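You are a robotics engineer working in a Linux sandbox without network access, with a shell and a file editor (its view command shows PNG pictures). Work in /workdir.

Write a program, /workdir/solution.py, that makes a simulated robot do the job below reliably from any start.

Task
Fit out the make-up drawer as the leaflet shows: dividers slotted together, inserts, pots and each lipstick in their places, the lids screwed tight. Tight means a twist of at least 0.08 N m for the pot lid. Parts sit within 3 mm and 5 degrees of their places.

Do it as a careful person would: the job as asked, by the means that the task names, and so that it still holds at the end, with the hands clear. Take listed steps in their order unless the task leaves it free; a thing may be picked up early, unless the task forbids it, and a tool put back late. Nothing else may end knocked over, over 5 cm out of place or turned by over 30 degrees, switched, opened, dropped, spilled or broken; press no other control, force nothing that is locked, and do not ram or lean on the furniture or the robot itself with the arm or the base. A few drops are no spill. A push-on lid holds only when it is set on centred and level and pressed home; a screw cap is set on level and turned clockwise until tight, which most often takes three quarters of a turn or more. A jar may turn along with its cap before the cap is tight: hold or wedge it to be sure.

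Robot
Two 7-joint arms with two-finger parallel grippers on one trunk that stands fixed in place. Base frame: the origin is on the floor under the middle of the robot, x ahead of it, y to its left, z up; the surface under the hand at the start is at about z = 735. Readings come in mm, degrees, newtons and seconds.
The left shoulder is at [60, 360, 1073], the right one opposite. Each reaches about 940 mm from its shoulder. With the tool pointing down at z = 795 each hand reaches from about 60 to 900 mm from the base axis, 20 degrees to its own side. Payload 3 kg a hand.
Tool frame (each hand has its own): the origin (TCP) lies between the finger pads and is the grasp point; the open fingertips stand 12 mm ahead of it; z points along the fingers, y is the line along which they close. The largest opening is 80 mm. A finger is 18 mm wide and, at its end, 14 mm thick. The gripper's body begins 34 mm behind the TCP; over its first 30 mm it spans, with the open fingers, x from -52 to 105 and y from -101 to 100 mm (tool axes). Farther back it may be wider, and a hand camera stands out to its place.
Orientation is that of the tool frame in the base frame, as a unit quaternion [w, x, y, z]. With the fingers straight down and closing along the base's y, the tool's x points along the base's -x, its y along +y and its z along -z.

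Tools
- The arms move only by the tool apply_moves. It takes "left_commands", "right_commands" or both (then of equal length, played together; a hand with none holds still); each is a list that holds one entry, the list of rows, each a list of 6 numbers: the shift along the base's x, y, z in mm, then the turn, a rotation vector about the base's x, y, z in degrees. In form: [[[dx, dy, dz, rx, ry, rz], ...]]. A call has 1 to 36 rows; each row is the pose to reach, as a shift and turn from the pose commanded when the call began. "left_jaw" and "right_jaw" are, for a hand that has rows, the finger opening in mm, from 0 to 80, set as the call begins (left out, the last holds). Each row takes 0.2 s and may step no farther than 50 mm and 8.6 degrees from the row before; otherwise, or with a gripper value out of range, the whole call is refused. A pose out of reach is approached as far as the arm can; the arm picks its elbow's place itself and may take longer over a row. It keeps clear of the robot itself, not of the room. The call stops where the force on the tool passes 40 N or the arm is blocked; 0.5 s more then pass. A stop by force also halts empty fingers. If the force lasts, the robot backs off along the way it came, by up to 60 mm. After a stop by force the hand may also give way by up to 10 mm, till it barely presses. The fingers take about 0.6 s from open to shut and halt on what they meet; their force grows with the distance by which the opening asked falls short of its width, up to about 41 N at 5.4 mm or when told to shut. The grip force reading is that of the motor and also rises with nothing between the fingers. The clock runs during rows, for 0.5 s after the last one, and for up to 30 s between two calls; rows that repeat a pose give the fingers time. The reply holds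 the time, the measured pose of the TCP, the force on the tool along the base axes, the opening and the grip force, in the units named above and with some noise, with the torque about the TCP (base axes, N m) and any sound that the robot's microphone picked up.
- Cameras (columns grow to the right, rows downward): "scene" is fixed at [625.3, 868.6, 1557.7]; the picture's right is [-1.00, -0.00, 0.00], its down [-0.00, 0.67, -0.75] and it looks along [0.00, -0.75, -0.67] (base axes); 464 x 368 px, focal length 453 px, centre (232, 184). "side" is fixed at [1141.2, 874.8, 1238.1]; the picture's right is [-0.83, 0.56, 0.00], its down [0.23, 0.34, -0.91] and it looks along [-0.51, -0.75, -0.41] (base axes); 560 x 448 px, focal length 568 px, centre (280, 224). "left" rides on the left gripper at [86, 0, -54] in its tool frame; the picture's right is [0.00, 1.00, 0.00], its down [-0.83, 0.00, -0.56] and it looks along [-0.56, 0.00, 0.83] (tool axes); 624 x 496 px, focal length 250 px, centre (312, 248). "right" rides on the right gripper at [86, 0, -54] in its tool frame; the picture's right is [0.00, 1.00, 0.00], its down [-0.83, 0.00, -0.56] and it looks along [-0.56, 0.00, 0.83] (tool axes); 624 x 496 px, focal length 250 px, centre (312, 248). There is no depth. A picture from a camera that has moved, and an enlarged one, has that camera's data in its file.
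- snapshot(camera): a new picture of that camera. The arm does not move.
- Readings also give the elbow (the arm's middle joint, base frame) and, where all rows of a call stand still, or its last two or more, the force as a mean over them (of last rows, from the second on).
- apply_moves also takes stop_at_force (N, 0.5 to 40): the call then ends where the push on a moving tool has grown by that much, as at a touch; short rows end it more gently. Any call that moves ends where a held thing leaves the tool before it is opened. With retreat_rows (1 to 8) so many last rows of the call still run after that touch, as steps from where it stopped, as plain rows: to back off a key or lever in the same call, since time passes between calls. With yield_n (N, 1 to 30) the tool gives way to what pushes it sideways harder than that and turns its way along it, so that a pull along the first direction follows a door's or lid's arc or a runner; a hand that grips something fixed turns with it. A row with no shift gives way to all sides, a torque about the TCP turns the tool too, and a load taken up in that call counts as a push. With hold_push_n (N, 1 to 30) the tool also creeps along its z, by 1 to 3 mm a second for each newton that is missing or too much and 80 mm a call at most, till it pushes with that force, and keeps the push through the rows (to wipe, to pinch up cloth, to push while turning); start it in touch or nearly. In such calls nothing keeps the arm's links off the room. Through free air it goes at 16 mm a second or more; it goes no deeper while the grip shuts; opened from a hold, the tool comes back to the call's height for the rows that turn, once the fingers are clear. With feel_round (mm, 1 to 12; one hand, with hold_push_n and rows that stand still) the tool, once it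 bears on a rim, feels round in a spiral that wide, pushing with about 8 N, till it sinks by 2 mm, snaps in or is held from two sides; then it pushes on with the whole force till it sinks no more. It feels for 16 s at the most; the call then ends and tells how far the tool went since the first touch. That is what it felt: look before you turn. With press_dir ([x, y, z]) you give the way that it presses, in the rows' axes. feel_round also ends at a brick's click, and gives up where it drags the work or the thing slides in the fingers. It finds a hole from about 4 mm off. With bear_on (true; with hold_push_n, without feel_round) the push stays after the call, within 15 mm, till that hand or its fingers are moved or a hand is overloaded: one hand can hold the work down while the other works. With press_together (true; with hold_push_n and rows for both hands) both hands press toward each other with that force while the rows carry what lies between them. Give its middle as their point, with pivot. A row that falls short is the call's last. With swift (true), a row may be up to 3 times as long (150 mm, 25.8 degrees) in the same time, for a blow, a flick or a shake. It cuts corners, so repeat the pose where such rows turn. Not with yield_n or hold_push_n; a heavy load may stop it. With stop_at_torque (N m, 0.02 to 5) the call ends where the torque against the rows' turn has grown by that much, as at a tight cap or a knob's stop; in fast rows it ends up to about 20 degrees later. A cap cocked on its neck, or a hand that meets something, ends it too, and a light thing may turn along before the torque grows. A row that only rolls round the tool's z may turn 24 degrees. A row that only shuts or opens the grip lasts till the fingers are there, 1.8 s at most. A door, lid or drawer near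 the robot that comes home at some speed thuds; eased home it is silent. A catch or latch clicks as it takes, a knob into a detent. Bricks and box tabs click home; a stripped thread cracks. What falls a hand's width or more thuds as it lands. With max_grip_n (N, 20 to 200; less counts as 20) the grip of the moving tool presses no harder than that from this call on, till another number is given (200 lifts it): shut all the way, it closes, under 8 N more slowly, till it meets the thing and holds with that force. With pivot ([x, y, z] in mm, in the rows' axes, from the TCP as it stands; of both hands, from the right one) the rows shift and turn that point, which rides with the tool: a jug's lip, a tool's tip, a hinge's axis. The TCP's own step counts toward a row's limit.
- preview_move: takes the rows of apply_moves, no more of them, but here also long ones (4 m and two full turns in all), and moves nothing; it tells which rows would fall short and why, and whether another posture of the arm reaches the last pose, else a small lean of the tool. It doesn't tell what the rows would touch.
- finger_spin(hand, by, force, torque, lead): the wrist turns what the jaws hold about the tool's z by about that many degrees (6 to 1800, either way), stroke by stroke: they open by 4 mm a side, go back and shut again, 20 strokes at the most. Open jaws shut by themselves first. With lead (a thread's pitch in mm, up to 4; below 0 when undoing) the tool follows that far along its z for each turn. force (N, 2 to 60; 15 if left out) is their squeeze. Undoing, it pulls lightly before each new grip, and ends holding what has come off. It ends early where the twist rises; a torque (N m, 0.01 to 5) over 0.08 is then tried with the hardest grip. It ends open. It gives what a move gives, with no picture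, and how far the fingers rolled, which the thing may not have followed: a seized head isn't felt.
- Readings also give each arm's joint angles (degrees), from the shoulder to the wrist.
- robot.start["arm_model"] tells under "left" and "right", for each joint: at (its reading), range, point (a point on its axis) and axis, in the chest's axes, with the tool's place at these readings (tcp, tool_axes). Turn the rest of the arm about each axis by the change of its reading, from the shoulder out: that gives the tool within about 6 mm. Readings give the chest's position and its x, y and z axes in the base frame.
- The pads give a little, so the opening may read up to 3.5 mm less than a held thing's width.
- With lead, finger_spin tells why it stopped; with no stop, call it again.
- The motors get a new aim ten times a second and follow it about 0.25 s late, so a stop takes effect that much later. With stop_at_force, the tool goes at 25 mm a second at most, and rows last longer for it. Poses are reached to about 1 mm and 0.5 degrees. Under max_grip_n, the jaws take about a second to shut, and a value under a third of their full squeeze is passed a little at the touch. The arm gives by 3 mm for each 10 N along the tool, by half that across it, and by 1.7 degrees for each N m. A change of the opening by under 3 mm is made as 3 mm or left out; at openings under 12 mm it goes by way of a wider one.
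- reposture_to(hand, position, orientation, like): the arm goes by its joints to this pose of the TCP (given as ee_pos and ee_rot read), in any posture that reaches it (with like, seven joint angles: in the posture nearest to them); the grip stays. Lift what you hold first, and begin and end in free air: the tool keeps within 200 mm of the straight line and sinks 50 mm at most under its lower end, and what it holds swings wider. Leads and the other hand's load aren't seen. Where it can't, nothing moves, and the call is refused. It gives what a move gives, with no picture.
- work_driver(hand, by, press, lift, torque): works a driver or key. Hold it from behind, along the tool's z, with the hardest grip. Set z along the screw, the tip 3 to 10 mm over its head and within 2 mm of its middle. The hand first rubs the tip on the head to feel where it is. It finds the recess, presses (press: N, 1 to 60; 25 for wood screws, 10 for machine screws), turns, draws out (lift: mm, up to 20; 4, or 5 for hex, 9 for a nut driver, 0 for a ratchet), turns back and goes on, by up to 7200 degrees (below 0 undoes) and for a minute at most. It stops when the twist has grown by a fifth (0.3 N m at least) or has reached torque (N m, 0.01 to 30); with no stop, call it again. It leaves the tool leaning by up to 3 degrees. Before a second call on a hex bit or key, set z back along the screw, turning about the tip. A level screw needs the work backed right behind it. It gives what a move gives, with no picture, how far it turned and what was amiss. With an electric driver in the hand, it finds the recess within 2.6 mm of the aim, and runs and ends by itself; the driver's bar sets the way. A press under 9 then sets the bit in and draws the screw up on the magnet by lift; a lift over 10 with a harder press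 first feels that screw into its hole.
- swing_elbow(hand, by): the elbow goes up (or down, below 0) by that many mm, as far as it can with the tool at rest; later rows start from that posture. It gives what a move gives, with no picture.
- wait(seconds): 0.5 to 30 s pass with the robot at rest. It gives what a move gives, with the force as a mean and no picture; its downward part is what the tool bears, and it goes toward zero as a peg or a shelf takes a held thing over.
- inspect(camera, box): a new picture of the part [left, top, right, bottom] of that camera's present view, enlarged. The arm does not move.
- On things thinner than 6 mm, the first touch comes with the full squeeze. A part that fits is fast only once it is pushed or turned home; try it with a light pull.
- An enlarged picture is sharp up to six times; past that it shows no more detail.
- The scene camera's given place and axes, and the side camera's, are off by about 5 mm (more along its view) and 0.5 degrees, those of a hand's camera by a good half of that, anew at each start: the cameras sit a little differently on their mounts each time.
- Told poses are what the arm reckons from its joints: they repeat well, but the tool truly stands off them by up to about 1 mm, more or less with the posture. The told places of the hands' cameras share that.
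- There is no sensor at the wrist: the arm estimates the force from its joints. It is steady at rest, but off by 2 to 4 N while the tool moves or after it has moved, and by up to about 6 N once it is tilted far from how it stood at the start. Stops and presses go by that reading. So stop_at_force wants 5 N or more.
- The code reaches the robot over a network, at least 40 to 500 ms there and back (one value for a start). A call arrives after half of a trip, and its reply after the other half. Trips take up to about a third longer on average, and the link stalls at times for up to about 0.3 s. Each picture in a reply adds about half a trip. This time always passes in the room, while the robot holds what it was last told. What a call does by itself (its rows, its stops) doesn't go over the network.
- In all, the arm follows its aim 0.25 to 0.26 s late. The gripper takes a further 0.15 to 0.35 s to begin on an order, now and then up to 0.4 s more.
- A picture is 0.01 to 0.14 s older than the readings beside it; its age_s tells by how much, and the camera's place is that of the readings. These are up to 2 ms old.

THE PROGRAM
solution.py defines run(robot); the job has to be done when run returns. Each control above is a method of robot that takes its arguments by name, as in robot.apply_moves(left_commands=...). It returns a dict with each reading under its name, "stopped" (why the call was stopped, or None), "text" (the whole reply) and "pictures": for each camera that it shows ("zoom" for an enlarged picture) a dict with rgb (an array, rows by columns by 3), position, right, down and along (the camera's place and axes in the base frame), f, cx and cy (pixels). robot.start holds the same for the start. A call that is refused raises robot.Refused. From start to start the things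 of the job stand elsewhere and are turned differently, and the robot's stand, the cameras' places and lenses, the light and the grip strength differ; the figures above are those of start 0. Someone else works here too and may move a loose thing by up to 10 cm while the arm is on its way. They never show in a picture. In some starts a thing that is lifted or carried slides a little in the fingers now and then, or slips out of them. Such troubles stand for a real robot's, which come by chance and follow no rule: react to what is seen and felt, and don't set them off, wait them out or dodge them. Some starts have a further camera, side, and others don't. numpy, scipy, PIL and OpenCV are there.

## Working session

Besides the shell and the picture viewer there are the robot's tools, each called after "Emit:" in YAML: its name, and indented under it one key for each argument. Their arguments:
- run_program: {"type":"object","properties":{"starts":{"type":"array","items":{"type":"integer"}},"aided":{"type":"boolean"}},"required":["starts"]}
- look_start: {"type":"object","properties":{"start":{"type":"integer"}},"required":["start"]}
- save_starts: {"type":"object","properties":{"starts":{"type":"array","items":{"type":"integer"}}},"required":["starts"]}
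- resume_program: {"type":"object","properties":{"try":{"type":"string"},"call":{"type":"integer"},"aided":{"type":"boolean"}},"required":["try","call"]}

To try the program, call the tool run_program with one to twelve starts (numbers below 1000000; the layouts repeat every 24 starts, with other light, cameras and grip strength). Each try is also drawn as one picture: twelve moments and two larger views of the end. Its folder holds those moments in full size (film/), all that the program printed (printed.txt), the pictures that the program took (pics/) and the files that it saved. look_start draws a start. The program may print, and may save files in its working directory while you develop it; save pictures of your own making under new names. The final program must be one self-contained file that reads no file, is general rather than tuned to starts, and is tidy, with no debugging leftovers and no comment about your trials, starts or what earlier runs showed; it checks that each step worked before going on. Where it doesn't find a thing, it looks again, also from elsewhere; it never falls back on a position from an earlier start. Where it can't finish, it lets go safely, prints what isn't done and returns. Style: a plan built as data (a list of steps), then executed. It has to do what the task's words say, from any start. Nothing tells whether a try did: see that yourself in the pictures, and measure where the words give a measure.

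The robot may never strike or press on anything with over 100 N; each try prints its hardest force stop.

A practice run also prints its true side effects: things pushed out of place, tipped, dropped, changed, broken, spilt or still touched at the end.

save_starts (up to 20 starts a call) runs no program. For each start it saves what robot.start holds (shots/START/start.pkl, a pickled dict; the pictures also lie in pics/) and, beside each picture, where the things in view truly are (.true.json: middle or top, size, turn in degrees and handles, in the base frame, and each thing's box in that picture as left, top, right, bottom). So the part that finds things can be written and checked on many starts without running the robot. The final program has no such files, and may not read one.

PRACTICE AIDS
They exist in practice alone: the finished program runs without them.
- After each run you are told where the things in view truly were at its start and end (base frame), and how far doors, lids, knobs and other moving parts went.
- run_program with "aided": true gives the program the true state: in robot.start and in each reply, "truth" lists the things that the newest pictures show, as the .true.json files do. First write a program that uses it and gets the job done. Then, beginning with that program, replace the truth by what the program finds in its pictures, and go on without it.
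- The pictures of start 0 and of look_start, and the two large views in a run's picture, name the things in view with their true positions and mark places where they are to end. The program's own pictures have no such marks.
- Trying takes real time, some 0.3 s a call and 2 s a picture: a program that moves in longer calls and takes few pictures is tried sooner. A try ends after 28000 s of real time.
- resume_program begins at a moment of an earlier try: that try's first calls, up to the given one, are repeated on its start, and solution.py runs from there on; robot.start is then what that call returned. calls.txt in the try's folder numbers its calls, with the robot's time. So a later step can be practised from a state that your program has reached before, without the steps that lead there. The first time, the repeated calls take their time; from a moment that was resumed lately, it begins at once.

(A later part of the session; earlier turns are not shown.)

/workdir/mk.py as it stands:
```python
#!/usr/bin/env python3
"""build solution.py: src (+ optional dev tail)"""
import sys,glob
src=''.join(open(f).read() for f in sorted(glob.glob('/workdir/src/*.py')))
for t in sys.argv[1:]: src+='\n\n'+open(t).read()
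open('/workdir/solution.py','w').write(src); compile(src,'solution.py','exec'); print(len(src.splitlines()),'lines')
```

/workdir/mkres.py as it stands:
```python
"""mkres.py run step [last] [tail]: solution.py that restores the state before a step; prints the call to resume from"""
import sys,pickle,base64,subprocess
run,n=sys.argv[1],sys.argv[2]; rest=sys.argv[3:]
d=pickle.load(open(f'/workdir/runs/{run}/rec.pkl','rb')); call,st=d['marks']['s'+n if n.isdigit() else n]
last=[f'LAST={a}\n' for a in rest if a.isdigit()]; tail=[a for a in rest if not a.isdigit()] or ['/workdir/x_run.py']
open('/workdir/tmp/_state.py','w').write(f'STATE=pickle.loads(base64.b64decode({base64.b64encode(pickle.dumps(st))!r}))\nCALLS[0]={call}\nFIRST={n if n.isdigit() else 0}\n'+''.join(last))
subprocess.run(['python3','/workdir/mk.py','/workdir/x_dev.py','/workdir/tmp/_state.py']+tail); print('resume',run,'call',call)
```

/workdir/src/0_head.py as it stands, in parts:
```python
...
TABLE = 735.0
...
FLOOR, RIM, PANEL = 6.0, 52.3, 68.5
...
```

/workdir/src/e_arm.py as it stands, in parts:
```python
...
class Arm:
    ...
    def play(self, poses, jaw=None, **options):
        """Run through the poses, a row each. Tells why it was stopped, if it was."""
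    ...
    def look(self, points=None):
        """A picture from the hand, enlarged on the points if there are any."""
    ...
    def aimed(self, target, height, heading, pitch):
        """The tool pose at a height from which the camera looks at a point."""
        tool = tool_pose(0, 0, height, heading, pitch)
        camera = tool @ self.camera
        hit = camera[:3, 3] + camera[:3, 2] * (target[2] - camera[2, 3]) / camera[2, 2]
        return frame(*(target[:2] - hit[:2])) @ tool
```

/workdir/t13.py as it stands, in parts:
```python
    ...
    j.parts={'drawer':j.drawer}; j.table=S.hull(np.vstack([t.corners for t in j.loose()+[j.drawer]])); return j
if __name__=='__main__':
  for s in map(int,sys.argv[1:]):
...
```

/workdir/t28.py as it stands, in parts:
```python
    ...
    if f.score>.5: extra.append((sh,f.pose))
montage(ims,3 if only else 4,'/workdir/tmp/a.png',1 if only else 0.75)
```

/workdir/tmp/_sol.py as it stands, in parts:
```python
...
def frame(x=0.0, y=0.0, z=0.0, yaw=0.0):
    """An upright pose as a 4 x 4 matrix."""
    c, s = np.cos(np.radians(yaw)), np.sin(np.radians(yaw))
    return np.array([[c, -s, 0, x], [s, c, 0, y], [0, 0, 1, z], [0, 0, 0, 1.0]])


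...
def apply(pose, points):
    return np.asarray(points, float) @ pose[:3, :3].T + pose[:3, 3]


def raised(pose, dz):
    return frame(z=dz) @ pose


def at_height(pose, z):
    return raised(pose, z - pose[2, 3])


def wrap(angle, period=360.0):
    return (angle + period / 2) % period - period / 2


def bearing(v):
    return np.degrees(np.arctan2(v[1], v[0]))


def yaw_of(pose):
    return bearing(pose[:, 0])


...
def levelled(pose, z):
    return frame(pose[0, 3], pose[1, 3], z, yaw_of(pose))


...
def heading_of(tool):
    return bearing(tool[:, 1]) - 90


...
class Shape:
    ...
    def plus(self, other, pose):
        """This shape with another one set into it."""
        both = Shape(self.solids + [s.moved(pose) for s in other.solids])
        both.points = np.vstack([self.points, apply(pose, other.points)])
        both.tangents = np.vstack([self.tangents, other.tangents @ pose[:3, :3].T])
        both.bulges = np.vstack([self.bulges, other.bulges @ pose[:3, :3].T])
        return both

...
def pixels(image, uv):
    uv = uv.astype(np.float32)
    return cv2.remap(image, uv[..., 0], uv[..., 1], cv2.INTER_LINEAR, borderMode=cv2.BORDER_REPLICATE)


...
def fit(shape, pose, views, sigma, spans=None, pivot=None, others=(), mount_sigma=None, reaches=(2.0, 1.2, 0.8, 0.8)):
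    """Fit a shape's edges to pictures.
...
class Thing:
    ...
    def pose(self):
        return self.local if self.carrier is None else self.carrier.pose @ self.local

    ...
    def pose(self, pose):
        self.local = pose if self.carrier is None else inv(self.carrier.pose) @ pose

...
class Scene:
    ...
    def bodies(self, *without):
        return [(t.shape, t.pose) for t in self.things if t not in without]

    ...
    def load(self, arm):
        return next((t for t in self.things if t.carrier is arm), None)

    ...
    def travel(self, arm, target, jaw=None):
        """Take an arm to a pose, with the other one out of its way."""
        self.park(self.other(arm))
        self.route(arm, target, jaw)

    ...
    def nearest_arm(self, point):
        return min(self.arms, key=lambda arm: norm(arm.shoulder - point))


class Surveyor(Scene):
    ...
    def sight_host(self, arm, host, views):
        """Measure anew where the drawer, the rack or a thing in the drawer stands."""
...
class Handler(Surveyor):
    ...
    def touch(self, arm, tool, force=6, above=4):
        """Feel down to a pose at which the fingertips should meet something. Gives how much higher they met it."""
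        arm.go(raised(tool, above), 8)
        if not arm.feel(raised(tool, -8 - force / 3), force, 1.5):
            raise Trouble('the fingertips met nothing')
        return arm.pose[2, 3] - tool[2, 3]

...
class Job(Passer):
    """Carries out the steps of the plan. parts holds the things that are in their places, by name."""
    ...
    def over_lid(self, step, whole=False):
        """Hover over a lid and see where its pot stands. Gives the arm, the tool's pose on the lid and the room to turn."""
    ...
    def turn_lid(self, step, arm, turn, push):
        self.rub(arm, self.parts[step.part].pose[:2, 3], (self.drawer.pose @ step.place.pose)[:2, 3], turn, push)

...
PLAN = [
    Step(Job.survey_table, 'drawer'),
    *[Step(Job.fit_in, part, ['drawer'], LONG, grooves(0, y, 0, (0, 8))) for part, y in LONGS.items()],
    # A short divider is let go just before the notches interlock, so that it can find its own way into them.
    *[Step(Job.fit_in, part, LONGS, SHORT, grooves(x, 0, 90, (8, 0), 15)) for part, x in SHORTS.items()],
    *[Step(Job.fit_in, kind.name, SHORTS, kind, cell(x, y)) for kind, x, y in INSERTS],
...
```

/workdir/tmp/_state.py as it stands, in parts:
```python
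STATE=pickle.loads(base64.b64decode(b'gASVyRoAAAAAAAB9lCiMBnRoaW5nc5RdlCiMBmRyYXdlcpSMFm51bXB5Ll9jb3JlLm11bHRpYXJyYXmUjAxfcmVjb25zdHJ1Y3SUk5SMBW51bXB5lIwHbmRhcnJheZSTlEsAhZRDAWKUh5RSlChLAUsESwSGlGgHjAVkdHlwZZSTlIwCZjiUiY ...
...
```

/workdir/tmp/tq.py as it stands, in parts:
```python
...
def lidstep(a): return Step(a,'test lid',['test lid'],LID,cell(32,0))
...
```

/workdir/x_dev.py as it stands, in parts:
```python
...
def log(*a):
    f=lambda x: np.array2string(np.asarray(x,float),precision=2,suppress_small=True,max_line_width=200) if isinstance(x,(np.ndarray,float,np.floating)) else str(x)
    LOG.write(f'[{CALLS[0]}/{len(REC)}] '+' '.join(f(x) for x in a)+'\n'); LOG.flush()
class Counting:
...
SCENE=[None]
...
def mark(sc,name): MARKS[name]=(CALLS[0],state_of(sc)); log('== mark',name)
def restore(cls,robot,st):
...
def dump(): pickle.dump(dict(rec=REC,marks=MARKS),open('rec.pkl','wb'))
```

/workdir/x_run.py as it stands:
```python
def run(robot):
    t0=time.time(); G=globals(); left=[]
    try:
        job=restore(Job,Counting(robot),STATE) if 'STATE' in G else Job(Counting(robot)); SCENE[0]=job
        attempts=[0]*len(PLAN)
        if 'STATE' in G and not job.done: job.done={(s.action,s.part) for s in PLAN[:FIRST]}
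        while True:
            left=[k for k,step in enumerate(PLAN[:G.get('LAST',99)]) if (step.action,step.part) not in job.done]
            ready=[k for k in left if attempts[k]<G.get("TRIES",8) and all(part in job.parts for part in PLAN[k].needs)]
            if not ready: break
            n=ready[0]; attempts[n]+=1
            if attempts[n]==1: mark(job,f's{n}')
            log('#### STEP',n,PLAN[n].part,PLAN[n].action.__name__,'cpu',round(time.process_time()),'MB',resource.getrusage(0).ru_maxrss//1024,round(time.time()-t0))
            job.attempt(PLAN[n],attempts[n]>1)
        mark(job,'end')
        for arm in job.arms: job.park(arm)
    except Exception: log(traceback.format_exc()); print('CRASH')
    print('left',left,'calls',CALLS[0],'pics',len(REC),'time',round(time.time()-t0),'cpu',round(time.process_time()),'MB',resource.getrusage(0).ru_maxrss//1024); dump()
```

```bash
cd /workdir; grep -E "SWEEP|gripped|mark|height|TEXT|sound|Trace|Error|TROUBLE|stopped" runs/068_start54/log.txt | cut -c1-150
```

```text
[290/19] == mark lid
[297/21] height 0 29.84
[308/23] height 280 28.18
[319/25] height 560 26.68
[330/27] height 840 25.75
[341/29] height 1120 25.94
[342/29] == mark down
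[352/32] gripped 38.4 [0.7 0.1 0.6]
[352/32] == mark grip
[359/33] SWEEP start 0.25 -5.49
[367/34] SWEEP -2. tool -1.84 pot -6.2 m -0.01 0. [ 0.3 -0.7  0. ]
[375/35] SWEEP -4. tool -4.02 pot -6.44 m 0.02 0.01 [-0.4 -0.7  0. ]
[383/36] SWEEP -6. tool -5.62 pot -6.87 m 0.18 0.01 [-0.5  1.3  0.5]
[391/37] SWEEP -8. tool -7.91 pot -8.17 m 0.18 0.01 [ 0.5 -1.4  0. ]
[399/38] SWEEP -10. tool -10.32 pot -10.7 m 0.11 0. [0.4 1.  0.1]
[407/39] SWEEP -12. tool -11.92 pot -12.15 m 0.36 0. [0.4 0.  1.5]
[415/40] SWEEP -14. tool -13.99 pot -14.04 m 0.2 0.01 [0.  0.5 1.3]
[423/41] SWEEP -16. tool -16.28 pot -15.98 m -0.01 0.01 [-1.3 -0.3  1.5]
[431/42] SWEEP -18. tool -18.02 pot -17.66 m 0.05 0.01 [-1.2 -0.2  2.2]
[439/43] SWEEP -20. tool -20.09 pot -19.75 m 0.16 0.01 [-1.3  0.   0.8]
[447/44] SWEEP -22. tool -22.17 pot -21.84 m 0.29 0. [-1.5  0.   0. ]
[455/45] SWEEP -24. tool -24.01 pot -23.5 m 0.32 0.01 [-0.4 -0.5 -0.1]
[463/46] SWEEP -26. tool -25.88 pot -25.42 m 0.24 0.01 [-1.9  0.4  0.4]
[471/47] SWEEP -28. tool -27.97 pot -27.42 m 0.22 0. [-2.  -0.1  1.9]
[479/48] SWEEP -30. tool -30.08 pot -29.36 m 0.11 0. [-0.3 -1.   2. ]
[487/49] SWEEP -32. tool -32.17 pot -31.34 m 0.29 0.01 [-0.4 -1.3  1.2]
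[495/50] SWEEP -34. tool -34.06 pot -33.26 m 0.21 0. [-0.4  0.2  0.6]
[503/51] SWEEP -36. tool -35.95 pot -34.78 m 0.2 0. [ 0.1 -0.7  1. ]
[511/52] SWEEP -38. tool -37.98 pot -37.23 m 0.29 0.01 [-1.6  0.1  1.6]
[519/53] SWEEP -40. tool -40.01 pot -38.96 m 0.17 0.01 [-1.8 -0.9  1.8]
[527/54] SWEEP -42. tool -42.04 pot -40.8 m 0.31 0. [-2.1  0.2  1.8]
[535/55] SWEEP -44. tool -44.22 pot -42.66 m 0.24 0. [-2.3  0.5  1.4]
[543/56] SWEEP -46. tool -46.03 pot -44.52 m 0.52 0. [-1.4 -1.1  0. ]
[551/57] SWEEP -48. tool -47.73 pot 43.71 m 0.38 0.01 [-2.4 -0.6 -0.6]
[559/58] SWEEP -50. tool -50.31 pot 41.07 m 0.35 0.01 [-0.7 -0.1 -1. ]
[567/59] SWEEP -52. tool -52.16 pot 39.12 m 0.23 0.01 [-1.9  0.  -1. ]
[575/60] SWEEP -54. tool -54.16 pot 37.32 m 0.13 0. [-2.3 -0.6 -0.4]
[583/61] SWEEP -56. tool -55.8 pot 35.7 m 0.35 0.01 [-1.8  1.  -0.4]
[591/62] SWEEP -58. tool -58.21 pot 33.57 m 0.34 0. [-0.4 -0.1 -0.3]
[599/63] SWEEP -60. tool -60.1 pot 31.59 m 0.29 0.01 [-1.7 -0.5  0. ]
[599/63] == mark wound
[606/64] SWEEP start 0.53 31.61
[614/65] SWEEP 2. tool 1. pot 32.56 m -0.43 0.01 [-0.2  0.  -0.3]
[622/66] SWEEP 4. tool 4.28 pot 35.68 m -0.45 0. [-0.4 -0.3  0.4]
[630/67] SWEEP 6. tool 5.81 pot 37.18 m -0.2 0.01 [-1.4  1.  -0.4]
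[638/68] SWEEP 8. tool 7.81 pot 39.1 m -0.49 0.01 [-1.6  0.7 -0.3]
[646/69] SWEEP 10. tool 10.13 pot 41.52 m -0.44 0. [-1.4  0.4  1.3]
[654/70] SWEEP 12. tool 11.98 pot 43.29 m -0.3 0. [-0.5  0.3  0.5]
[662/71] SWEEP 14. tool 13.83 pot 44.44 m -0.54 0.03 [0.2 2.8 1.6]
[670/72] SWEEP 16. tool 15.65 pot -44.31 m -0.5 0.01 [-1.4  0.8 -0.1]
[678/73] SWEEP 18. tool 18.04 pot -44.47 m -0.41 0.02 [-1.1 -0.1 -1.8]
[686/74] SWEEP 20. tool 20.1 pot -44.39 m -0.49 0.01 [-0.7  0.7 -0.8]
[694/75] SWEEP 22. tool 22.1 pot -43.93 m -0.4 0.01 [-1.1  1.1 -0.7]
[702/76] SWEEP 24. tool 23.88 pot -43.94 m -0.49 0.01 [0.  1.9 0. ]
[710/77] SWEEP 26. tool 25.8 pot -44.18 m -0.55 0. [ 0.1 -0.7  0. ]
[718/78] SWEEP 28. tool 28.02 pot -44.81 m -0.55 0.01 [ 0.1 -0.5 -0.2]
[726/79] SWEEP 30. tool 30.02 pot -44.35 m -0.63 0.01 [-0.4 -0.5  0.7]
[734/80] SWEEP 32. tool 32. pot -43.44 m -0.47 0. [-1.4 -0.8  0.7]
[742/81] SWEEP 34. tool 33.86 pot -44.86 m -0.47 0.04 [-1.6 -0.2 -1. ]
[750/82] SWEEP 36. tool 35.84 pot 44.94 m -0.56 0.01 [-0.9  1.8 -1.1]
[758/83] SWEEP 38. tool 37.92 pot -44.76 m -0.64 0. [ 0.2  1.1 -0.6]
[766/84] SWEEP 40. tool 39.76 pot 43.62 m -0.46 0.01 [ 0.6  0.9 -1.2]
[774/85] SWEEP 42. tool 42.07 pot 44.6 m -0.48 0. [-1.9 -1.8  0.2]
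[782/86] SWEEP 44. tool 43.92 pot -44.72 m -0.56 0. [-0.8 -1.2  1.1]
[790/87] SWEEP 46. tool 45.87 pot -44.96 m -0.44 0. [-0.8 -0.3  0.7]
[798/88] SWEEP 48. tool 48.16 pot 44.92 m -0.3 0. [-1.9 -0.9  0.4]
[806/89] SWEEP 50. tool 49.77 pot -44.6 m -0.32 0. [-2.1  0.   0.3]
[814/90] SWEEP 52. tool 52.17 pot -44.77 m -0.4 0. [-2.1 -0.1  0.1]
[822/91] SWEEP 54. tool 53.66 pot -44.79 m -0.4 0.01 [-0.8  0.   0. ]
[830/92] SWEEP 56. tool 56.41 pot -44.58 m -0.39 0.01 [-1.1  0.4  0.3]
[838/93] SWEEP 58. tool 57.79 pot -44.6 m -0.26 0. [-1.8  0.1  0.7]
[846/94] SWEEP 60. tool 59.74 pot -44.47 m -0.5 0.01 [-1.   0.7  0.9]
[846/94] == mark end
```

```bash
cd /workdir
cat >> tmp/tq.py <<'EOF'
KN=[]
def knurl(job,name,lidname='test lid',step=None):
    lid=job.parts[lidname]; pot=lid.carrier; out=[]
    top=apply(lid.pose,[0,0,15]); arm=job.nearest_arm(top)
    job.travel(arm,arm.aimed(top,TABLE+85,bearing(top-arm.shoulder),0),80)
    job.sight_host(arm,job.drawer,[arm.look()])
    views=[arm.look(np.vstack([pot.corners,lid.corners]))]
    found=fit(pot.shape.plus(lid.shape,lid.local),levelled(pot.pose,TABLE+FLOOR),views,[2,2,0.3,0,0,3],[4,4,0,0,0,7],others=job.bodies(lid,pot))
    pot.pose=found.pose
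    v=arm.look(lid.corners)
    l=fit(lid.shape,lid.pose,[v],[1,1,1,0,0,0],others=job.bodies(lid,pot)).pose
    KN.append(dict(name=name,rgb=v.rgb,pose=v.pose,f=v.focal,c=v.centre,lid=l,pot=pot.pose,drawer=job.drawer.pose))
    pickle.dump(KN,open('kn.pkl','wb'))
    log('KNURL',name,'pot',wrap(yaw_of(inv(job.drawer.pose)@found.pose),90),(inv(job.drawer.pose)@found.pose)[:2,3],'lid',(inv(pot.pose)@l)[:3,3])
def press(job,turn,push,step=None):
    step=step or lidstep(Job.centre)
    arm,tool,_=job.over_lid(step); job.touch(arm,tool); job.turn_lid(step,arm,turn,push)
EOF
cat > tmp/tq2.py <<'EOF'
def run(robot):
    try:
        job=restore(Job,Counting(robot),STATE); SCENE[0]=job
        knurl(job,'down'); knurl(job,'down again')
        for k in range(4): press(job,-22,24); knurl(job,f'firm {k}')
        mark(job,'tight')
        for k in range(4): press(job,4,6); knurl(job,f'back {k}')
        for k in range(3): press(job,-3,24); knurl(job,f'short firm {k}')
        mark(job,'end')
    except Exception: log(traceback.format_exc()); print('CRASH')
    dump()
EOF
python3 mkres.py 068_start54 down tmp/tq.py tmp/tq2.py
```

```text
2457 lines
resume 068_start54 call 342
```

Emit:
resume_program:
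  try: "068_start54"
  call: 342

```text
start 54: the program ran to its end; ended at 946 s after 192 calls; force stops 0; side effects: none; picture: runs/069_start54/film.png
truly, at the start (base frame, mm): make-up drawer middle [623.0, 460.0, 769.0], turned -84.0 degrees; long divider middle [613.0, 801.0, 759.0], turned -7.0 degrees; long divider middle [609.0, 766.0, 759.0], turned -7.0 degrees; short divider middle [605.0, 731.0, 759.0], turned -7.0 degrees; short divider middle [600.0, 696.0, 759.0], turned -7.0 degrees; short divider middle [596.0, 662.0, 759.0], turned -7.0 degrees; lipstick stand middle [690.0, 246.0, 755.0], turned -90.0 degrees; ring pad middle [615.0, 233.0, 755.0], turned -86.0 degrees; pin caddy middle [504.0, 232.0, 754.0], turned -82.0 degrees; red lipstick middle [401.0, 189.0, 760.0], turned 63.0 degrees; orange lipstick middle [445.0, 254.0, 760.0], turned -158.0 degrees; black lipstick middle [438.0, 158.0, 760.0], turned 79.0 degrees; blue lipstick middle [418.0, 384.0, 760.0], turned 73.0 degrees; square pot middle [377.0, 121.0, 753.0], turned 174.0 degrees; square pot middle [515.0, 141.0, 753.0], turned 70.0 degrees; square pot middle [766.0, 200.0, 753.0], turned -164.0 degrees
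truly, at the end (base frame, mm): make-up drawer middle [624.0, 460.0, 769.0], turned -84.0 degrees; long divider middle [677.0, 466.0, 755.0], turned -84.0 degrees; long divider middle [613.0, 459.0, 755.0], turned -84.0 degrees; short divider middle [652.0, 399.0, 755.0], turned 6.0 degrees; short divider middle [645.0, 463.0, 755.0], turned 6.0 degrees; short divider middle [638.0, 526.0, 755.0], turned 6.0 degrees; lipstick stand middle [690.0, 246.0, 755.0], turned -90.0 degrees; ring pad middle [615.0, 233.0, 755.0], turned -86.0 degrees; pin caddy middle [504.0, 232.0, 754.0], turned -82.0 degrees; red lipstick middle [401.0, 189.0, 760.0], turned 63.0 degrees; orange lipstick middle [445.0, 254.0, 760.0], turned -158.0 degrees; black lipstick middle [438.0, 158.0, 760.0], turned 79.0 degrees; blue lipstick middle [418.0, 384.0, 760.0], turned 73.0 degrees; square pot middle [377.0, 121.0, 753.0], turned 174.0 degrees; square pot middle [649.0, 431.0, 759.0], turned 92.0 degrees; square pot middle [766.0, 200.0, 753.0], turned -164.0 degrees
```

```bash
cd /workdir; grep -E "KNURL|mark|TEXT|sound|Trace|Error|TROUBLE" runs/069_start54/log.txt | cut -c1-150
cat > tmp/unw.py <<'EOF'
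import sys,pickle,cv2,numpy as np
K=pickle.load(open(f'/workdir/runs/{sys.argv[1]}/kn.pkl','rb'))
def unwrap(k,prof,a):
    L=k['lid'].copy(); P=k['pot']; yaw=np.arctan2(P[1,0],P[0,0])
    pts=np.array([[np.r_[L[0,3]+r*np.cos(t+yaw),L[1,3]+r*np.sin(t+yaw),L[2,3]+z] for t in np.radians(a)] for r,z in prof])
    q=(pts-k['pose'][:3,3])@k['pose'][:3,:3]; uv=(k['c']+k['f']*q[...,:2]/q[...,2:]).astype(np.float32)
    return cv2.remap(k['rgb'],uv[...,0],uv[...,1],cv2.INTER_CUBIC)
if __name__=='__main__':
    prof=[(r,14.8) for r in np.linspace(18,19,8)]+list(zip(np.linspace(19,19.9,14),np.linspace(14.8,13.5,14)))+[(19.9,z) for z in np.linspace(13.5,8,24)]
    rows=[]
    for k in K:
        eye=k['pose'][:3,3]-k['lid'][:3,3]; P=k['pot']
        if k is K[0]: mid=round(np.degrees(np.arctan2(eye[1],eye[0])-np.arctan2(P[1,0],P[0,0])))
        u=unwrap(k,prof,mid+np.arange(-110,110,1/7)).astype(np.float32).mean(2)
        u=u-cv2.GaussianBlur(u,(0,0),sigmaX=25,sigmaY=0.1)
        u=np.clip(128+u*14,0,255).astype(np.uint8); u=cv2.resize(u,None,fx=1,fy=1.5); cv2.putText(u,k['name'],(2,60),0,0.5,255,1); rows+=[u,np.zeros((3,u.shape[1]),np.uint8)]
    cv2.imwrite('/workdir/tmp/a.png',np.vstack(rows))
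EOF
python3 tmp/unw.py 069_start54
```

```text
[352/3] KNURL down pot -6.09 [32.02  0.59] lid [ 0.12  0.33 26.78]
[358/6] KNURL down again pot -6.1 [32.08  0.56] lid [ 0.09  0.39 26.67]
[374/11] KNURL firm 0 pot -5.91 [31.95  0.28] lid [ 0.11  0.41 26.84]
[390/16] KNURL firm 1 pot -5.87 [31.91  0.45] lid [ 0.1   0.39 26.81]
[406/21] KNURL firm 2 pot -5.82 [31.89  0.15] lid [ 0.08  0.34 26.68]
[422/26] KNURL firm 3 pot -6.04 [31.99  0.36] lid [ 0.07  0.45 26.7 ]
[422/26] == mark tight
[438/31] KNURL back 0 pot -4.06 [32.98  0.5 ] lid [-0.01  0.31 26.55]
[454/36] KNURL back 1 pot -1.7 [32.51  0.97] lid [-0.    0.35 26.73]
[470/41] KNURL back 2 pot -0.14 [32.42  0.5 ] lid [-0.    0.42 26.85]
[486/46] KNURL back 3 pot 0.87 [31.89  0.75] lid [ 0.02  0.38 26.78]
[502/51] KNURL short firm 0 pot -1.92 [32.36  0.86] lid [ 0.    0.39 26.86]
[518/56] KNURL short firm 1 pot -4.11 [31.99  0.96] lid [ 0.08  0.28 26.66]
[534/61] KNURL short firm 2 pot -4.19 [32.1   0.58] lid [ 0.06  0.37 26.7 ]
[534/61] == mark end
```

View /workdir/tmp/a.png

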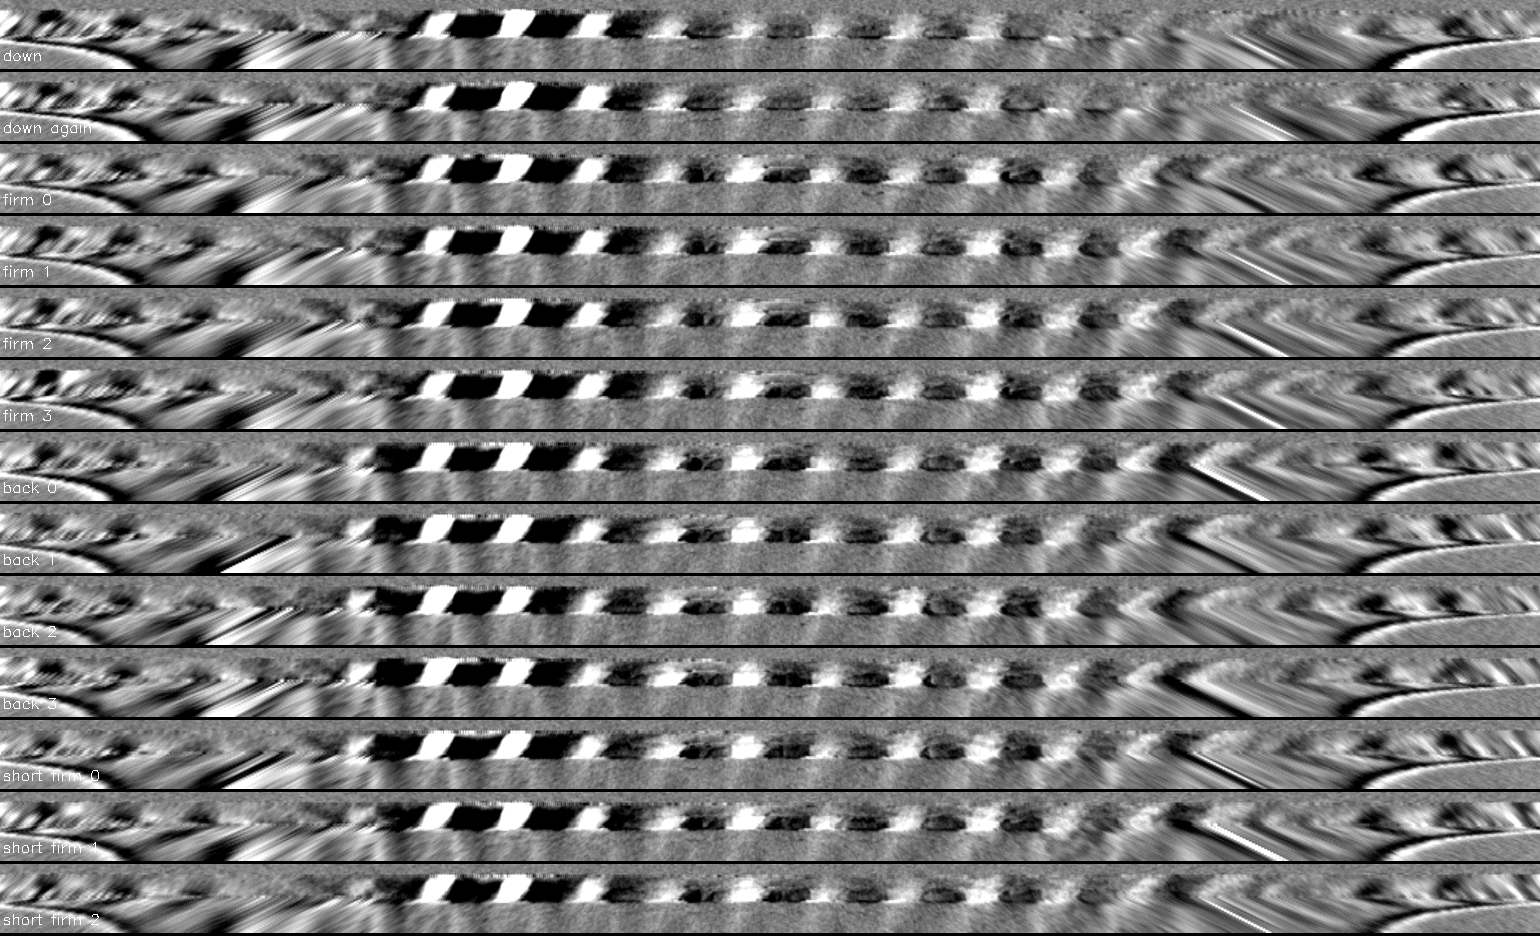

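```bash
cd /workdir && cat > tmp/phase.py <<'EOF'
import sys; sys.path.insert(0,'/workdir/tmp')
from unw import *
prof=list(zip(np.linspace(19.2,19.75,8),np.linspace(14.5,13.7,8)))
for k in K:
    eye=k['pose'][:3,3]-k['lid'][:3,3]; P=k['pot']
    mid=np.degrees(np.arctan2(eye[1],eye[0])-np.arctan2(P[1,0],P[0,0]))
    out=[]
    for c in (-28,0,28):
        a=mid+c+np.arange(-22.5,22.5,0.1); u=np.log(8+unwrap(k,prof,a).astype(float).mean((0,2))); w=np.hanning(len(a))
        u-=np.polyval(np.polyfit(a-mid,u,2),a-mid)
        z=(u*w*np.exp(1j*32*np.radians(a))).sum()/w.sum(); out.append(f'{np.degrees(np.angle(z))/32:6.2f} ({abs(z):.3f})')
    D=k['drawer']; print(f"{k['name']:18}",'pot %6.2f'%((np.degrees(np.arctan2(P[1,0],P[0,0])-np.arctan2(D[1,0],D[0,0]))+45)%90-45),*out)
EOF
python3 tmp/phase.py 069_start54
```

```text
down               pot  -6.09   2.36 (0.127)   1.97 (0.043)   2.16 (0.039)
down again         pot  -6.10   2.30 (0.119)   1.95 (0.041)   2.08 (0.038)
firm 0             pot  -5.91   2.06 (0.108)   1.62 (0.038)   1.79 (0.044)
firm 1             pot  -5.87   2.12 (0.111)   1.78 (0.040)   1.84 (0.044)
firm 2             pot  -5.82   2.01 (0.105)   1.54 (0.038)   1.71 (0.047)
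firm 3             pot  -6.04   2.09 (0.110)   1.58 (0.040)   1.68 (0.046)
back 0             pot  -4.06   2.01 (0.107)   1.72 (0.039)   1.67 (0.043)
back 1             pot  -1.70   2.17 (0.104)   1.80 (0.044)   1.73 (0.046)
back 2             pot  -0.14   2.31 (0.104)   1.94 (0.045)   2.08 (0.049)
back 3             pot   0.87   2.33 (0.107)   1.99 (0.044)   2.04 (0.046)
short firm 0       pot  -1.92   2.12 (0.101)   1.82 (0.041)   1.74 (0.045)
short firm 1       pot  -4.11   2.12 (0.104)   1.83 (0.042)   1.85 (0.046)
short firm 2       pot  -4.19   2.00 (0.100)   1.71 (0.041)   1.65 (0.045)
```

```bash
cd /workdir
cat >> tmp/tq.py <<'EOF'
def phase(k):
    L=k['lid']; P=k['pot']; yaw=yaw_of(P); mid=bearing(k['pose'][:3,3]-L[:3,3])-yaw; zs=0
    for c in (-28,0,28):
        a=mid+c+np.arange(-22.5,22.5,0.1); t=np.radians(a+yaw)
        pts=np.array([np.c_[L[0,3]+r*np.cos(t),L[1,3]+r*np.sin(t),L[2,3]+z+0*t] for r,z in zip(np.linspace(19.2,19.75,8),np.linspace(14.5,13.7,8))])
        q=(pts-k['pose'][:3,3])@k['pose'][:3,:3]; u=np.log(8+pixels(k['rgb'],k['c']+k['f']*q[...,:2]/q[...,2:]).astype(float).mean((0,2)))
        u-=np.polyval(np.polyfit(a-mid,u,2),a-mid); zs+=(u*np.hanning(len(a))*np.exp(32j*np.radians(a))).sum()
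    return np.degrees(np.angle(zs))/32
def look_at(job,name,**k):
    knurl(job,name,**k); p=phase(KN[-1]); log('PHASE',name,'pot',wrap(yaw_of(inv(KN[-1]['drawer'])@KN[-1]['pot']),90),'phase',p); return p
EOF
cat > tmp/tq3.py <<'EOF'
def run(robot):
    try:
        job=restore(Job,Counting(robot),STATE); SCENE[0]=job
        for firm in (24,10,16,30,24):
            for k in range(3): press(job,-22,firm)
            p0=look_at(job,f'TIGHT {firm}')
            for push in (3,4.5,6,7.5,9,10.5,12,14,16,19):
                press(job,22,push)
                if abs(wrap(look_at(job,f'back {push}')-p0,11.25))>1.2: break
    except Exception: log(traceback.format_exc()); print('CRASH')
    dump()
EOF
python3 mkres.py 068_start54 down tmp/tq.py tmp/tq3.py
```

```text
2467 lines
resume 068_start54 call 342
```

Emit:
resume_program:
  try: "068_start54"
  call: 342

```text
start 54: the program ran to its end; ended at 1492 s after 536 calls; force stops 0; side effects: none; picture: runs/070_start54/film.png
truly, at the start (base frame, mm): make-up drawer middle [623.0, 460.0, 769.0], turned -84.0 degrees; long divider middle [613.0, 801.0, 759.0], turned -7.0 degrees; long divider middle [609.0, 766.0, 759.0], turned -7.0 degrees; short divider middle [605.0, 731.0, 759.0], turned -7.0 degrees; short divider middle [600.0, 696.0, 759.0], turned -7.0 degrees; short divider middle [596.0, 662.0, 759.0], turned -7.0 degrees; lipstick stand middle [690.0, 246.0, 755.0], turned -90.0 degrees; ring pad middle [615.0, 233.0, 755.0], turned -86.0 degrees; pin caddy middle [504.0, 232.0, 754.0], turned -82.0 degrees; red lipstick middle [401.0, 189.0, 760.0], turned 63.0 degrees; orange lipstick middle [445.0, 254.0, 760.0], turned -158.0 degrees; black lipstick middle [438.0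, 158.0, 760.0], turned 79.0 degrees; blue lipstick middle [418.0, 384.0, 760.0], turned 73.0 degrees; square pot middle [377.0, 121.0, 753.0], turned 174.0 degrees; square pot middle [515.0, 141.0, 753.0], turned 70.0 degrees; square pot middle [766.0, 200.0, 753.0], turned -164.0 degrees
truly, at the end (base frame, mm): make-up drawer middle [624.0, 460.0, 769.0], turned -84.0 degrees; long divider middle [677.0, 466.0, 755.0], turned -84.0 degrees; long divider middle [613.0, 458.0, 755.0], turned -84.0 degrees; short divider middle [652.0, 398.0, 755.0], turned 6.0 degrees; short divider middle [645.0, 462.0, 755.0], turned 6.0 degrees; short divider middle [638.0, 526.0, 755.0], turned 6.0 degrees; lipstick stand middle [690.0, 246.0, 755.0], turned -90.0 degrees; ring pad middle [615.0, 233.0, 755.0], turned -86.0 degrees; pin caddy middle [504.0, 232.0, 754.0], turned -82.0 degrees; red lipstick middle [401.0, 189.0, 760.0], turned 63.0 degrees; orange lipstick middle [445.0, 254.0, 760.0], turned -158.0 degrees; black lipstick middle [438.0, 158.0, 760.0], turned 79.0 degrees; blue lipstick middle [418.0, 384.0, 760.0], turned 73.0 degrees; square pot middle [377.0, 121.0, 753.0], turned 174.0 degrees; square pot middle [649.0, 430.0, 759.0], turned 103.0 degrees; square pot middle [766.0, 200.0, 753.0], turned -164.0 degrees
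```

```bash
cd /workdir; grep -E "PHASE|mark|TEXT|sound|Trace|Error|TROUBLE" runs/070_start54/log.txt | cut -c1-150; grep rub runs/070_start54/log.txt | awk '{print $5,$6,$NF}' | tr '\n' ';'
```

```text
[382/9] PHASE TIGHT 24 pot -5.94 phase 1.87
[398/14] PHASE back 3 pot -2.81 phase 1.92
[414/19] PHASE back 4.5 pot 4.4 phase 2.
[430/24] PHASE back 6 pot 6.3 phase 2.21
[446/29] PHASE back 7.5 pot 6.05 phase 2.69
[462/34] PHASE back 9 pot 6.46 phase -5.52
[498/43] PHASE TIGHT 10 pot -6.14 phase 1.85
[514/48] PHASE back 3 pot -0.62 phase 1.96
[530/53] PHASE back 4.5 pot 4.24 phase 1.99
[546/58] PHASE back 6 pot 5.97 phase 2.32
[562/63] PHASE back 7.5 pot 5.68 phase 4.05
[598/72] PHASE TIGHT 16 pot -5.87 phase 1.89
[614/77] PHASE back 3 pot 1.11 phase 2.07
[630/82] PHASE back 4.5 pot 4.83 phase 1.99
[646/87] PHASE back 6 pot 5.36 phase 2.28
[662/92] PHASE back 7.5 pot 5.04 phase 3.07
[678/97] PHASE back 9 pot 6.12 phase -4.21
[714/106] PHASE TIGHT 30 pot -6.06 phase 1.9
[730/111] PHASE back 3 pot 0.48 phase 1.94
[746/116] PHASE back 4.5 pot 6.2 phase 2.03
[762/121] PHASE back 6 pot 6.43 phase 2.62
[778/126] PHASE back 7.5 pot 6.25 phase 3.5
[814/135] PHASE TIGHT 24 pot -4.78 phase 1.86
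[830/140] PHASE back 3 pot 0.97 phase 2.08
[846/145] PHASE back 4.5 pot 6.43 phase 2.02
[862/150] PHASE back 6 pot 6.21 phase 3.03
[878/155] PHASE back 7.5 pot 6.27 phase 3.55
-22 24 22.8];-22 24 22.6];-22 24 22.9];22 3 3.7];22 4.5 ];22 6 9.1];22 7.5 ];22 9 10.1];-22 10 8.9];-22 10 9.9];-22 10 11.6];22 3 3.3];22 4.5 6.2];22 6 8.3];22 7.5 8.2];-22 16 ];-22 16 15.5];-22 16 16.1];22 3 4.1];22 4.5 6.1];22 6 5.9];22 7.5 8.7];22 9 10.2];-22 30 32.4];-22 30 31.9];-22 30 30.8];22 3 4.2];22 4.5 6.3];22 6 5.8];22 7.5 ];-22 24 23.8];-22 24 24.5];-22 24 ];22 3 3.9];22 4.5 ];22 6 7.5];22 7.5 8.2];
```

```bash
cd /workdir
cp -r src tmp/src_v12
for d in runs/062_* runs/059_* runs/056_*; do echo $d $(grep "rub" $d/log.txt | grep " 24 off" | awk '{print $4}' | uniq | tr '\n' ' ') '|' $(grep "rub" $d/log.txt | grep " 24 off" | sed 's/.*off \[//; s/\].*//' | awk '{d=sqrt($1*$1+$2*$2); if(d>m)m=d; s+=d; n++} END{printf "%.1f %.1f", s/n, m}') $(grep "mark s33" $d/log.txt); done; sed -n 383,412p runs/062_start56/log.txt | cut -c1-140
```

```text
runs/062_start47 0 1 0 | 3.0 4.2 [1169/345] == mark s33
runs/062_start50 0 | 2.8 4.2 [1101/326] == mark s33
runs/062_start53 17 14 0 | 3.2 4.0 [1238/362] == mark s33
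runs/062_start54 0 1 0 | 2.5 3.4 [1074/323] == mark s33
runs/062_start55 18 17 0 | 2.9 3.7 [1204/349] == mark s33
runs/062_start56 7 0 | 2.6 3.3 [1214/348] == mark s33
runs/062_start57 17 7 0 | 2.3 3.4 [1130/333] == mark s33
runs/062_start58 15 0 1 0 | 3.2 4.9 [1205/351] == mark s33
runs/059_start45 8 7 0 1 0 | 2.9 3.7 [1139/343] == mark s33
runs/059_start46 0 | 3.0 4.4 [1118/337] == mark s33
runs/059_start47 0 | 2.9 3.7 [1219/391] == mark s33
runs/059_start48 0 | 2.9 3.5 [1117/328] == mark s33
runs/059_start49 17 14 0 | 2.2 2.9 [1172/337] == mark s33
runs/059_start50 | [825/202] == mark s33
runs/059_start51 0 1 0 1 0 | 2.9 3.8 [1233/356] == mark s33
runs/059_start52 0 | 3.0 4.3 [1283/376] == mark s33
runs/056_start21 0 | 2.9 3.6 [1291/376] == mark s33
runs/056_start37 18 15 7 0 | 3.3 4.3 [1253/359] == mark s33
runs/056_start39 14 15 14 0 | 2.6 3.6 [1227/343] == mark s33
runs/056_start40 17 0 | 2.8 3.8 [1213/346] == mark s33
runs/056_start41 0 | 2.7 3.8 [1190/342] == mark s33
runs/056_start42 0 | 2.1 3.3 [1122/326] == mark s33
runs/056_start43 0 | 2.1 2.8 [1120/327] == mark s33
runs/056_start44 8 7 0 | 2.4 5.3 [1190/348] == mark s33
[705/231] host drawer [-1.55  0.8  -0.44  0.1  -0.02 -0.04] 0.88 434
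[706/232] pot [ 0.1  -0.14  0.47 -0.1   0.02 -5.15] 0.93 124
[708/232] height 1064. 25.59
[709/232] == mark s19
[709/232] #### STEP 19 back left lid tighten cpu 155 MB 382 932
[713/233] host drawer [-0.14 -0.04 -0.55  0.09 -0.02  0.03] 0.94 461
[714/234] pot [-0.08  0.4   0.54 -0.09  0.01 -5.25] 0.91 138
[718/234] rub left 7 -22 24 off [ 2.55 -1.01] [ 3.  -1.6 23.8]
[723/235] host drawer [-0.01  0.32 -0.65  0.09  0.02 -0.04] 0.94 461
[724/236] pot [-0.26 -0.48  0.58 -0.09 -0.02 -5.28] 0.9 135
[728/236] rub left 7 -22 24 off [1.99 0.1 ] [-5.7 -0.3 23.5]
[733/237] host drawer [-0.37  0.11 -0.72  0.09  0.    0.01] 0.93 465
[734/238] pot [-0.29 -0.97  0.61 -0.09 -0.01 -4.42] 0.91 139
[737/238]    stopped: stopped in row 4 (left hand): the force on the tool passed its limit at 40 N (the readings are from after the stop); t
[738/238] rub left 7 -22 24 off [ 2.34 -1.44] [-0.9  0.1 24.3]
[743/239] host drawer [-0.23  0.27 -0.49  0.08  0.01 -0.07] 0.93 467
[744/240] pot [-0.69 -0.98  0.47 -0.08 -0.02 -4.28] 0.92 133
[747/240]    stopped: stopped in row 4 (left hand): the force on the tool passed its limit at 40 N (the readings are from after the stop); t
[748/240] rub left 7 -22 24 off [ 2.66 -1.73] [ 2.1  0.1 23.6]
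[749/240] == mark s20
[749/240] #### STEP 20 back left lid centre cpu 158 MB 382 983
[753/241] host drawer [-0.07 -0.45 -1.02  0.12  0.06  0.02] 0.92 413
[754/242] pot [ 0.23 -0.49  0.81 -0.11 -0.07 -6.13] 0.93 121
[758/242] rub left 14 6.13 6 off [-0.11 -0.19] [-2.8 -1.2  6.5]
[763/243] host drawer [ 0.34  0.2  -0.41  0.07 -0.01  0.08] 0.94 481
[764/244] pot [ 0.22  0.02  0.42 -0.07  0.01 -3.5 ] 0.91 145
[768/244] rub left 7 3.5 6 off [-0.35 -0.18] [-3.3 -1.1  5.6]
[773/245] host drawer [-0.03  0.05 -0.55  0.12 -0.02 -0.02] 0.94 465
[774/246] pot [ 0.36 -1.24  0.43 -0.12  0.02 -0.38] 0.84 139
[774/246] == mark s21awk: cmd. line:1: fatal: division by zero attempted
```

```bash
cd /workdir && cat > tmp/tq4.py <<'EOF'
def rub2(job,step,turn,push,mode):
    arm,tool,_=job.over_lid(step); job.touch(arm,tool)
    centre,target=job.parts[step.part].pose[:2,3],(job.drawer.pose@step.place.pose)[:2,3]
    p0=arm.pose.copy(); down=dict(hold_push_n=push,press_dir=[0,0,-1])
    touch=inv(frame(*centre))@arm.pose
    arm.play([arm.pose]*6,**down); log('   built',arm.pose[:3,3]-p0[:3,3],arm.force)
    if mode=='hold':
        rows=[frame(*centre+s*(target-centre),0,s*turn)@touch for s in (0.33,0.67,1,1)]
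        arm.play([at_height(r,arm.pose[2,3]) for r in rows],**down)
    elif mode=='plain':
        rows=[frame(*centre+s*(target-centre),0,s*turn)@touch for s in (0.33,0.67,1,1)]
        arm.play([at_height(r,arm.pose[2,3]) for r in rows])
    else:
        touch=inv(frame(*centre))@arm.aim
        arm.play([frame(*centre+s*(target-centre),0,s*turn)@touch for s in (0.33,0.67,1,1)])
    log('   turned',arm.pose[:3,3]-p0[:3,3],'want',target-centre,wrap(heading_of(arm.pose)-heading_of(p0)),arm.force)
    arm.play([raised(arm.pose,dz) for dz in (4,12,22,32,32)]); log('   lifted',arm.pose[:3,3]-p0[:3,3])
def state(job,step,name):
    knurl(job,name,lidname=step.part); k=KN[-1]; off=inv(job.drawer.pose@step.place.pose)@k['pot']; skew=wrap(yaw_of(off),90)
    log('PHASE',step.part,name,'pot',off[:2,3],skew,'phase',phase(k)); return skew
def run(robot):
    try:
        job=restore(Job,Counting(robot),STATE); SCENE[0]=job
        for step in [s for s in PLAN if s.action is Job.centre]:
            state(job,step,'as left')
            press(job,-22,24,step); skew=state(job,step,'TIGHT')
            for mode in ('hold','plain','free'):
                for _ in range(3):
                    if skew>1: break
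                    press(job,10-skew,6,step); skew=state(job,step,'back')
                rub2(job,step,-skew-2,20,mode); skew=state(job,step,'firm '+mode)
    except Exception: log(traceback.format_exc()); print('CRASH')
    dump()
EOF
python3 mkres.py 062_start54 33 tmp/tq.py tmp/tq4.py
```

```text
2489 lines
resume 062_start54 call 1074
```

Emit:
resume_program:
  try: "062_start54"
  call: 1074

```text
start 54: the program ran to its end; ended at 2725 s after 508 calls; force stops 0; side effects: none; picture: runs/071_start54/film.png
truly, at the start (base frame, mm): make-up drawer middle [623.0, 460.0, 769.0], turned -84.0 degrees; long divider middle [613.0, 801.0, 759.0], turned -7.0 degrees; long divider middle [609.0, 766.0, 759.0], turned -7.0 degrees; short divider middle [605.0, 731.0, 759.0], turned -7.0 degrees; short divider middle [600.0, 696.0, 759.0], turned -7.0 degrees; short divider middle [596.0, 662.0, 759.0], turned -7.0 degrees; lipstick stand middle [690.0, 246.0, 755.0], turned -90.0 degrees; ring pad middle [615.0, 233.0, 755.0], turned -86.0 degrees; pin caddy middle [504.0, 232.0, 754.0], turned -82.0 degrees; red lipstick middle [401.0, 189.0, 760.0], turned 63.0 degrees; orange lipstick middle [445.0, 254.0, 760.0], turned -158.0 degrees; black lipstick middle [438.0, 158.0, 760.0], turned 79.0 degrees; blue lipstick middle [418.0, 384.0, 760.0], turned 73.0 degrees; square pot middle [377.0, 121.0, 753.0], turned 174.0 degrees; square pot middle [515.0, 141.0, 753.0], turned 70.0 degrees; square pot middle [766.0, 200.0, 753.0], turned -164.0 degrees
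truly, at the end (base frame, mm): make-up drawer middle [626.0, 464.0, 769.0], turned -85.0 degrees; long divider middle [679.0, 469.0, 755.0], turned -85.0 degrees; long divider middle [615.0, 463.0, 755.0], turned -85.0 degrees; short divider middle [653.0, 403.0, 755.0], turned 5.0 degrees; short divider middle [647.0, 466.0, 755.0], turned 5.0 degrees; short divider middle [641.0, 529.0, 755.0], turned 5.0 degrees; lipstick stand middle [707.0, 503.0, 761.0], turned -85.0 degrees; ring pad middle [650.0, 434.0, 761.0], turned -85.0 degrees; pin caddy middle [580.0, 492.0, 760.0], turned -84.0 degrees; red lipstick middle [692.0, 516.0, 772.0], turned 96.0 degrees; orange lipstick middle [694.0, 488.0, 772.0], turned -176.0 degrees; black lipstick middle [720.0, 518.0, 778.0], turned 94.0 degrees; blue lipstick middle [721.0, 491.0, 778.0], turned 95.0 degrees; square pot middle [593.0, 364.0, 759.0], turned -176.0 degrees; square pot middle [720.0, 376.0, 759.0], turned 94.0 degrees; square pot middle [575.0, 555.0, 759.0], turned -176.0 degrees
```

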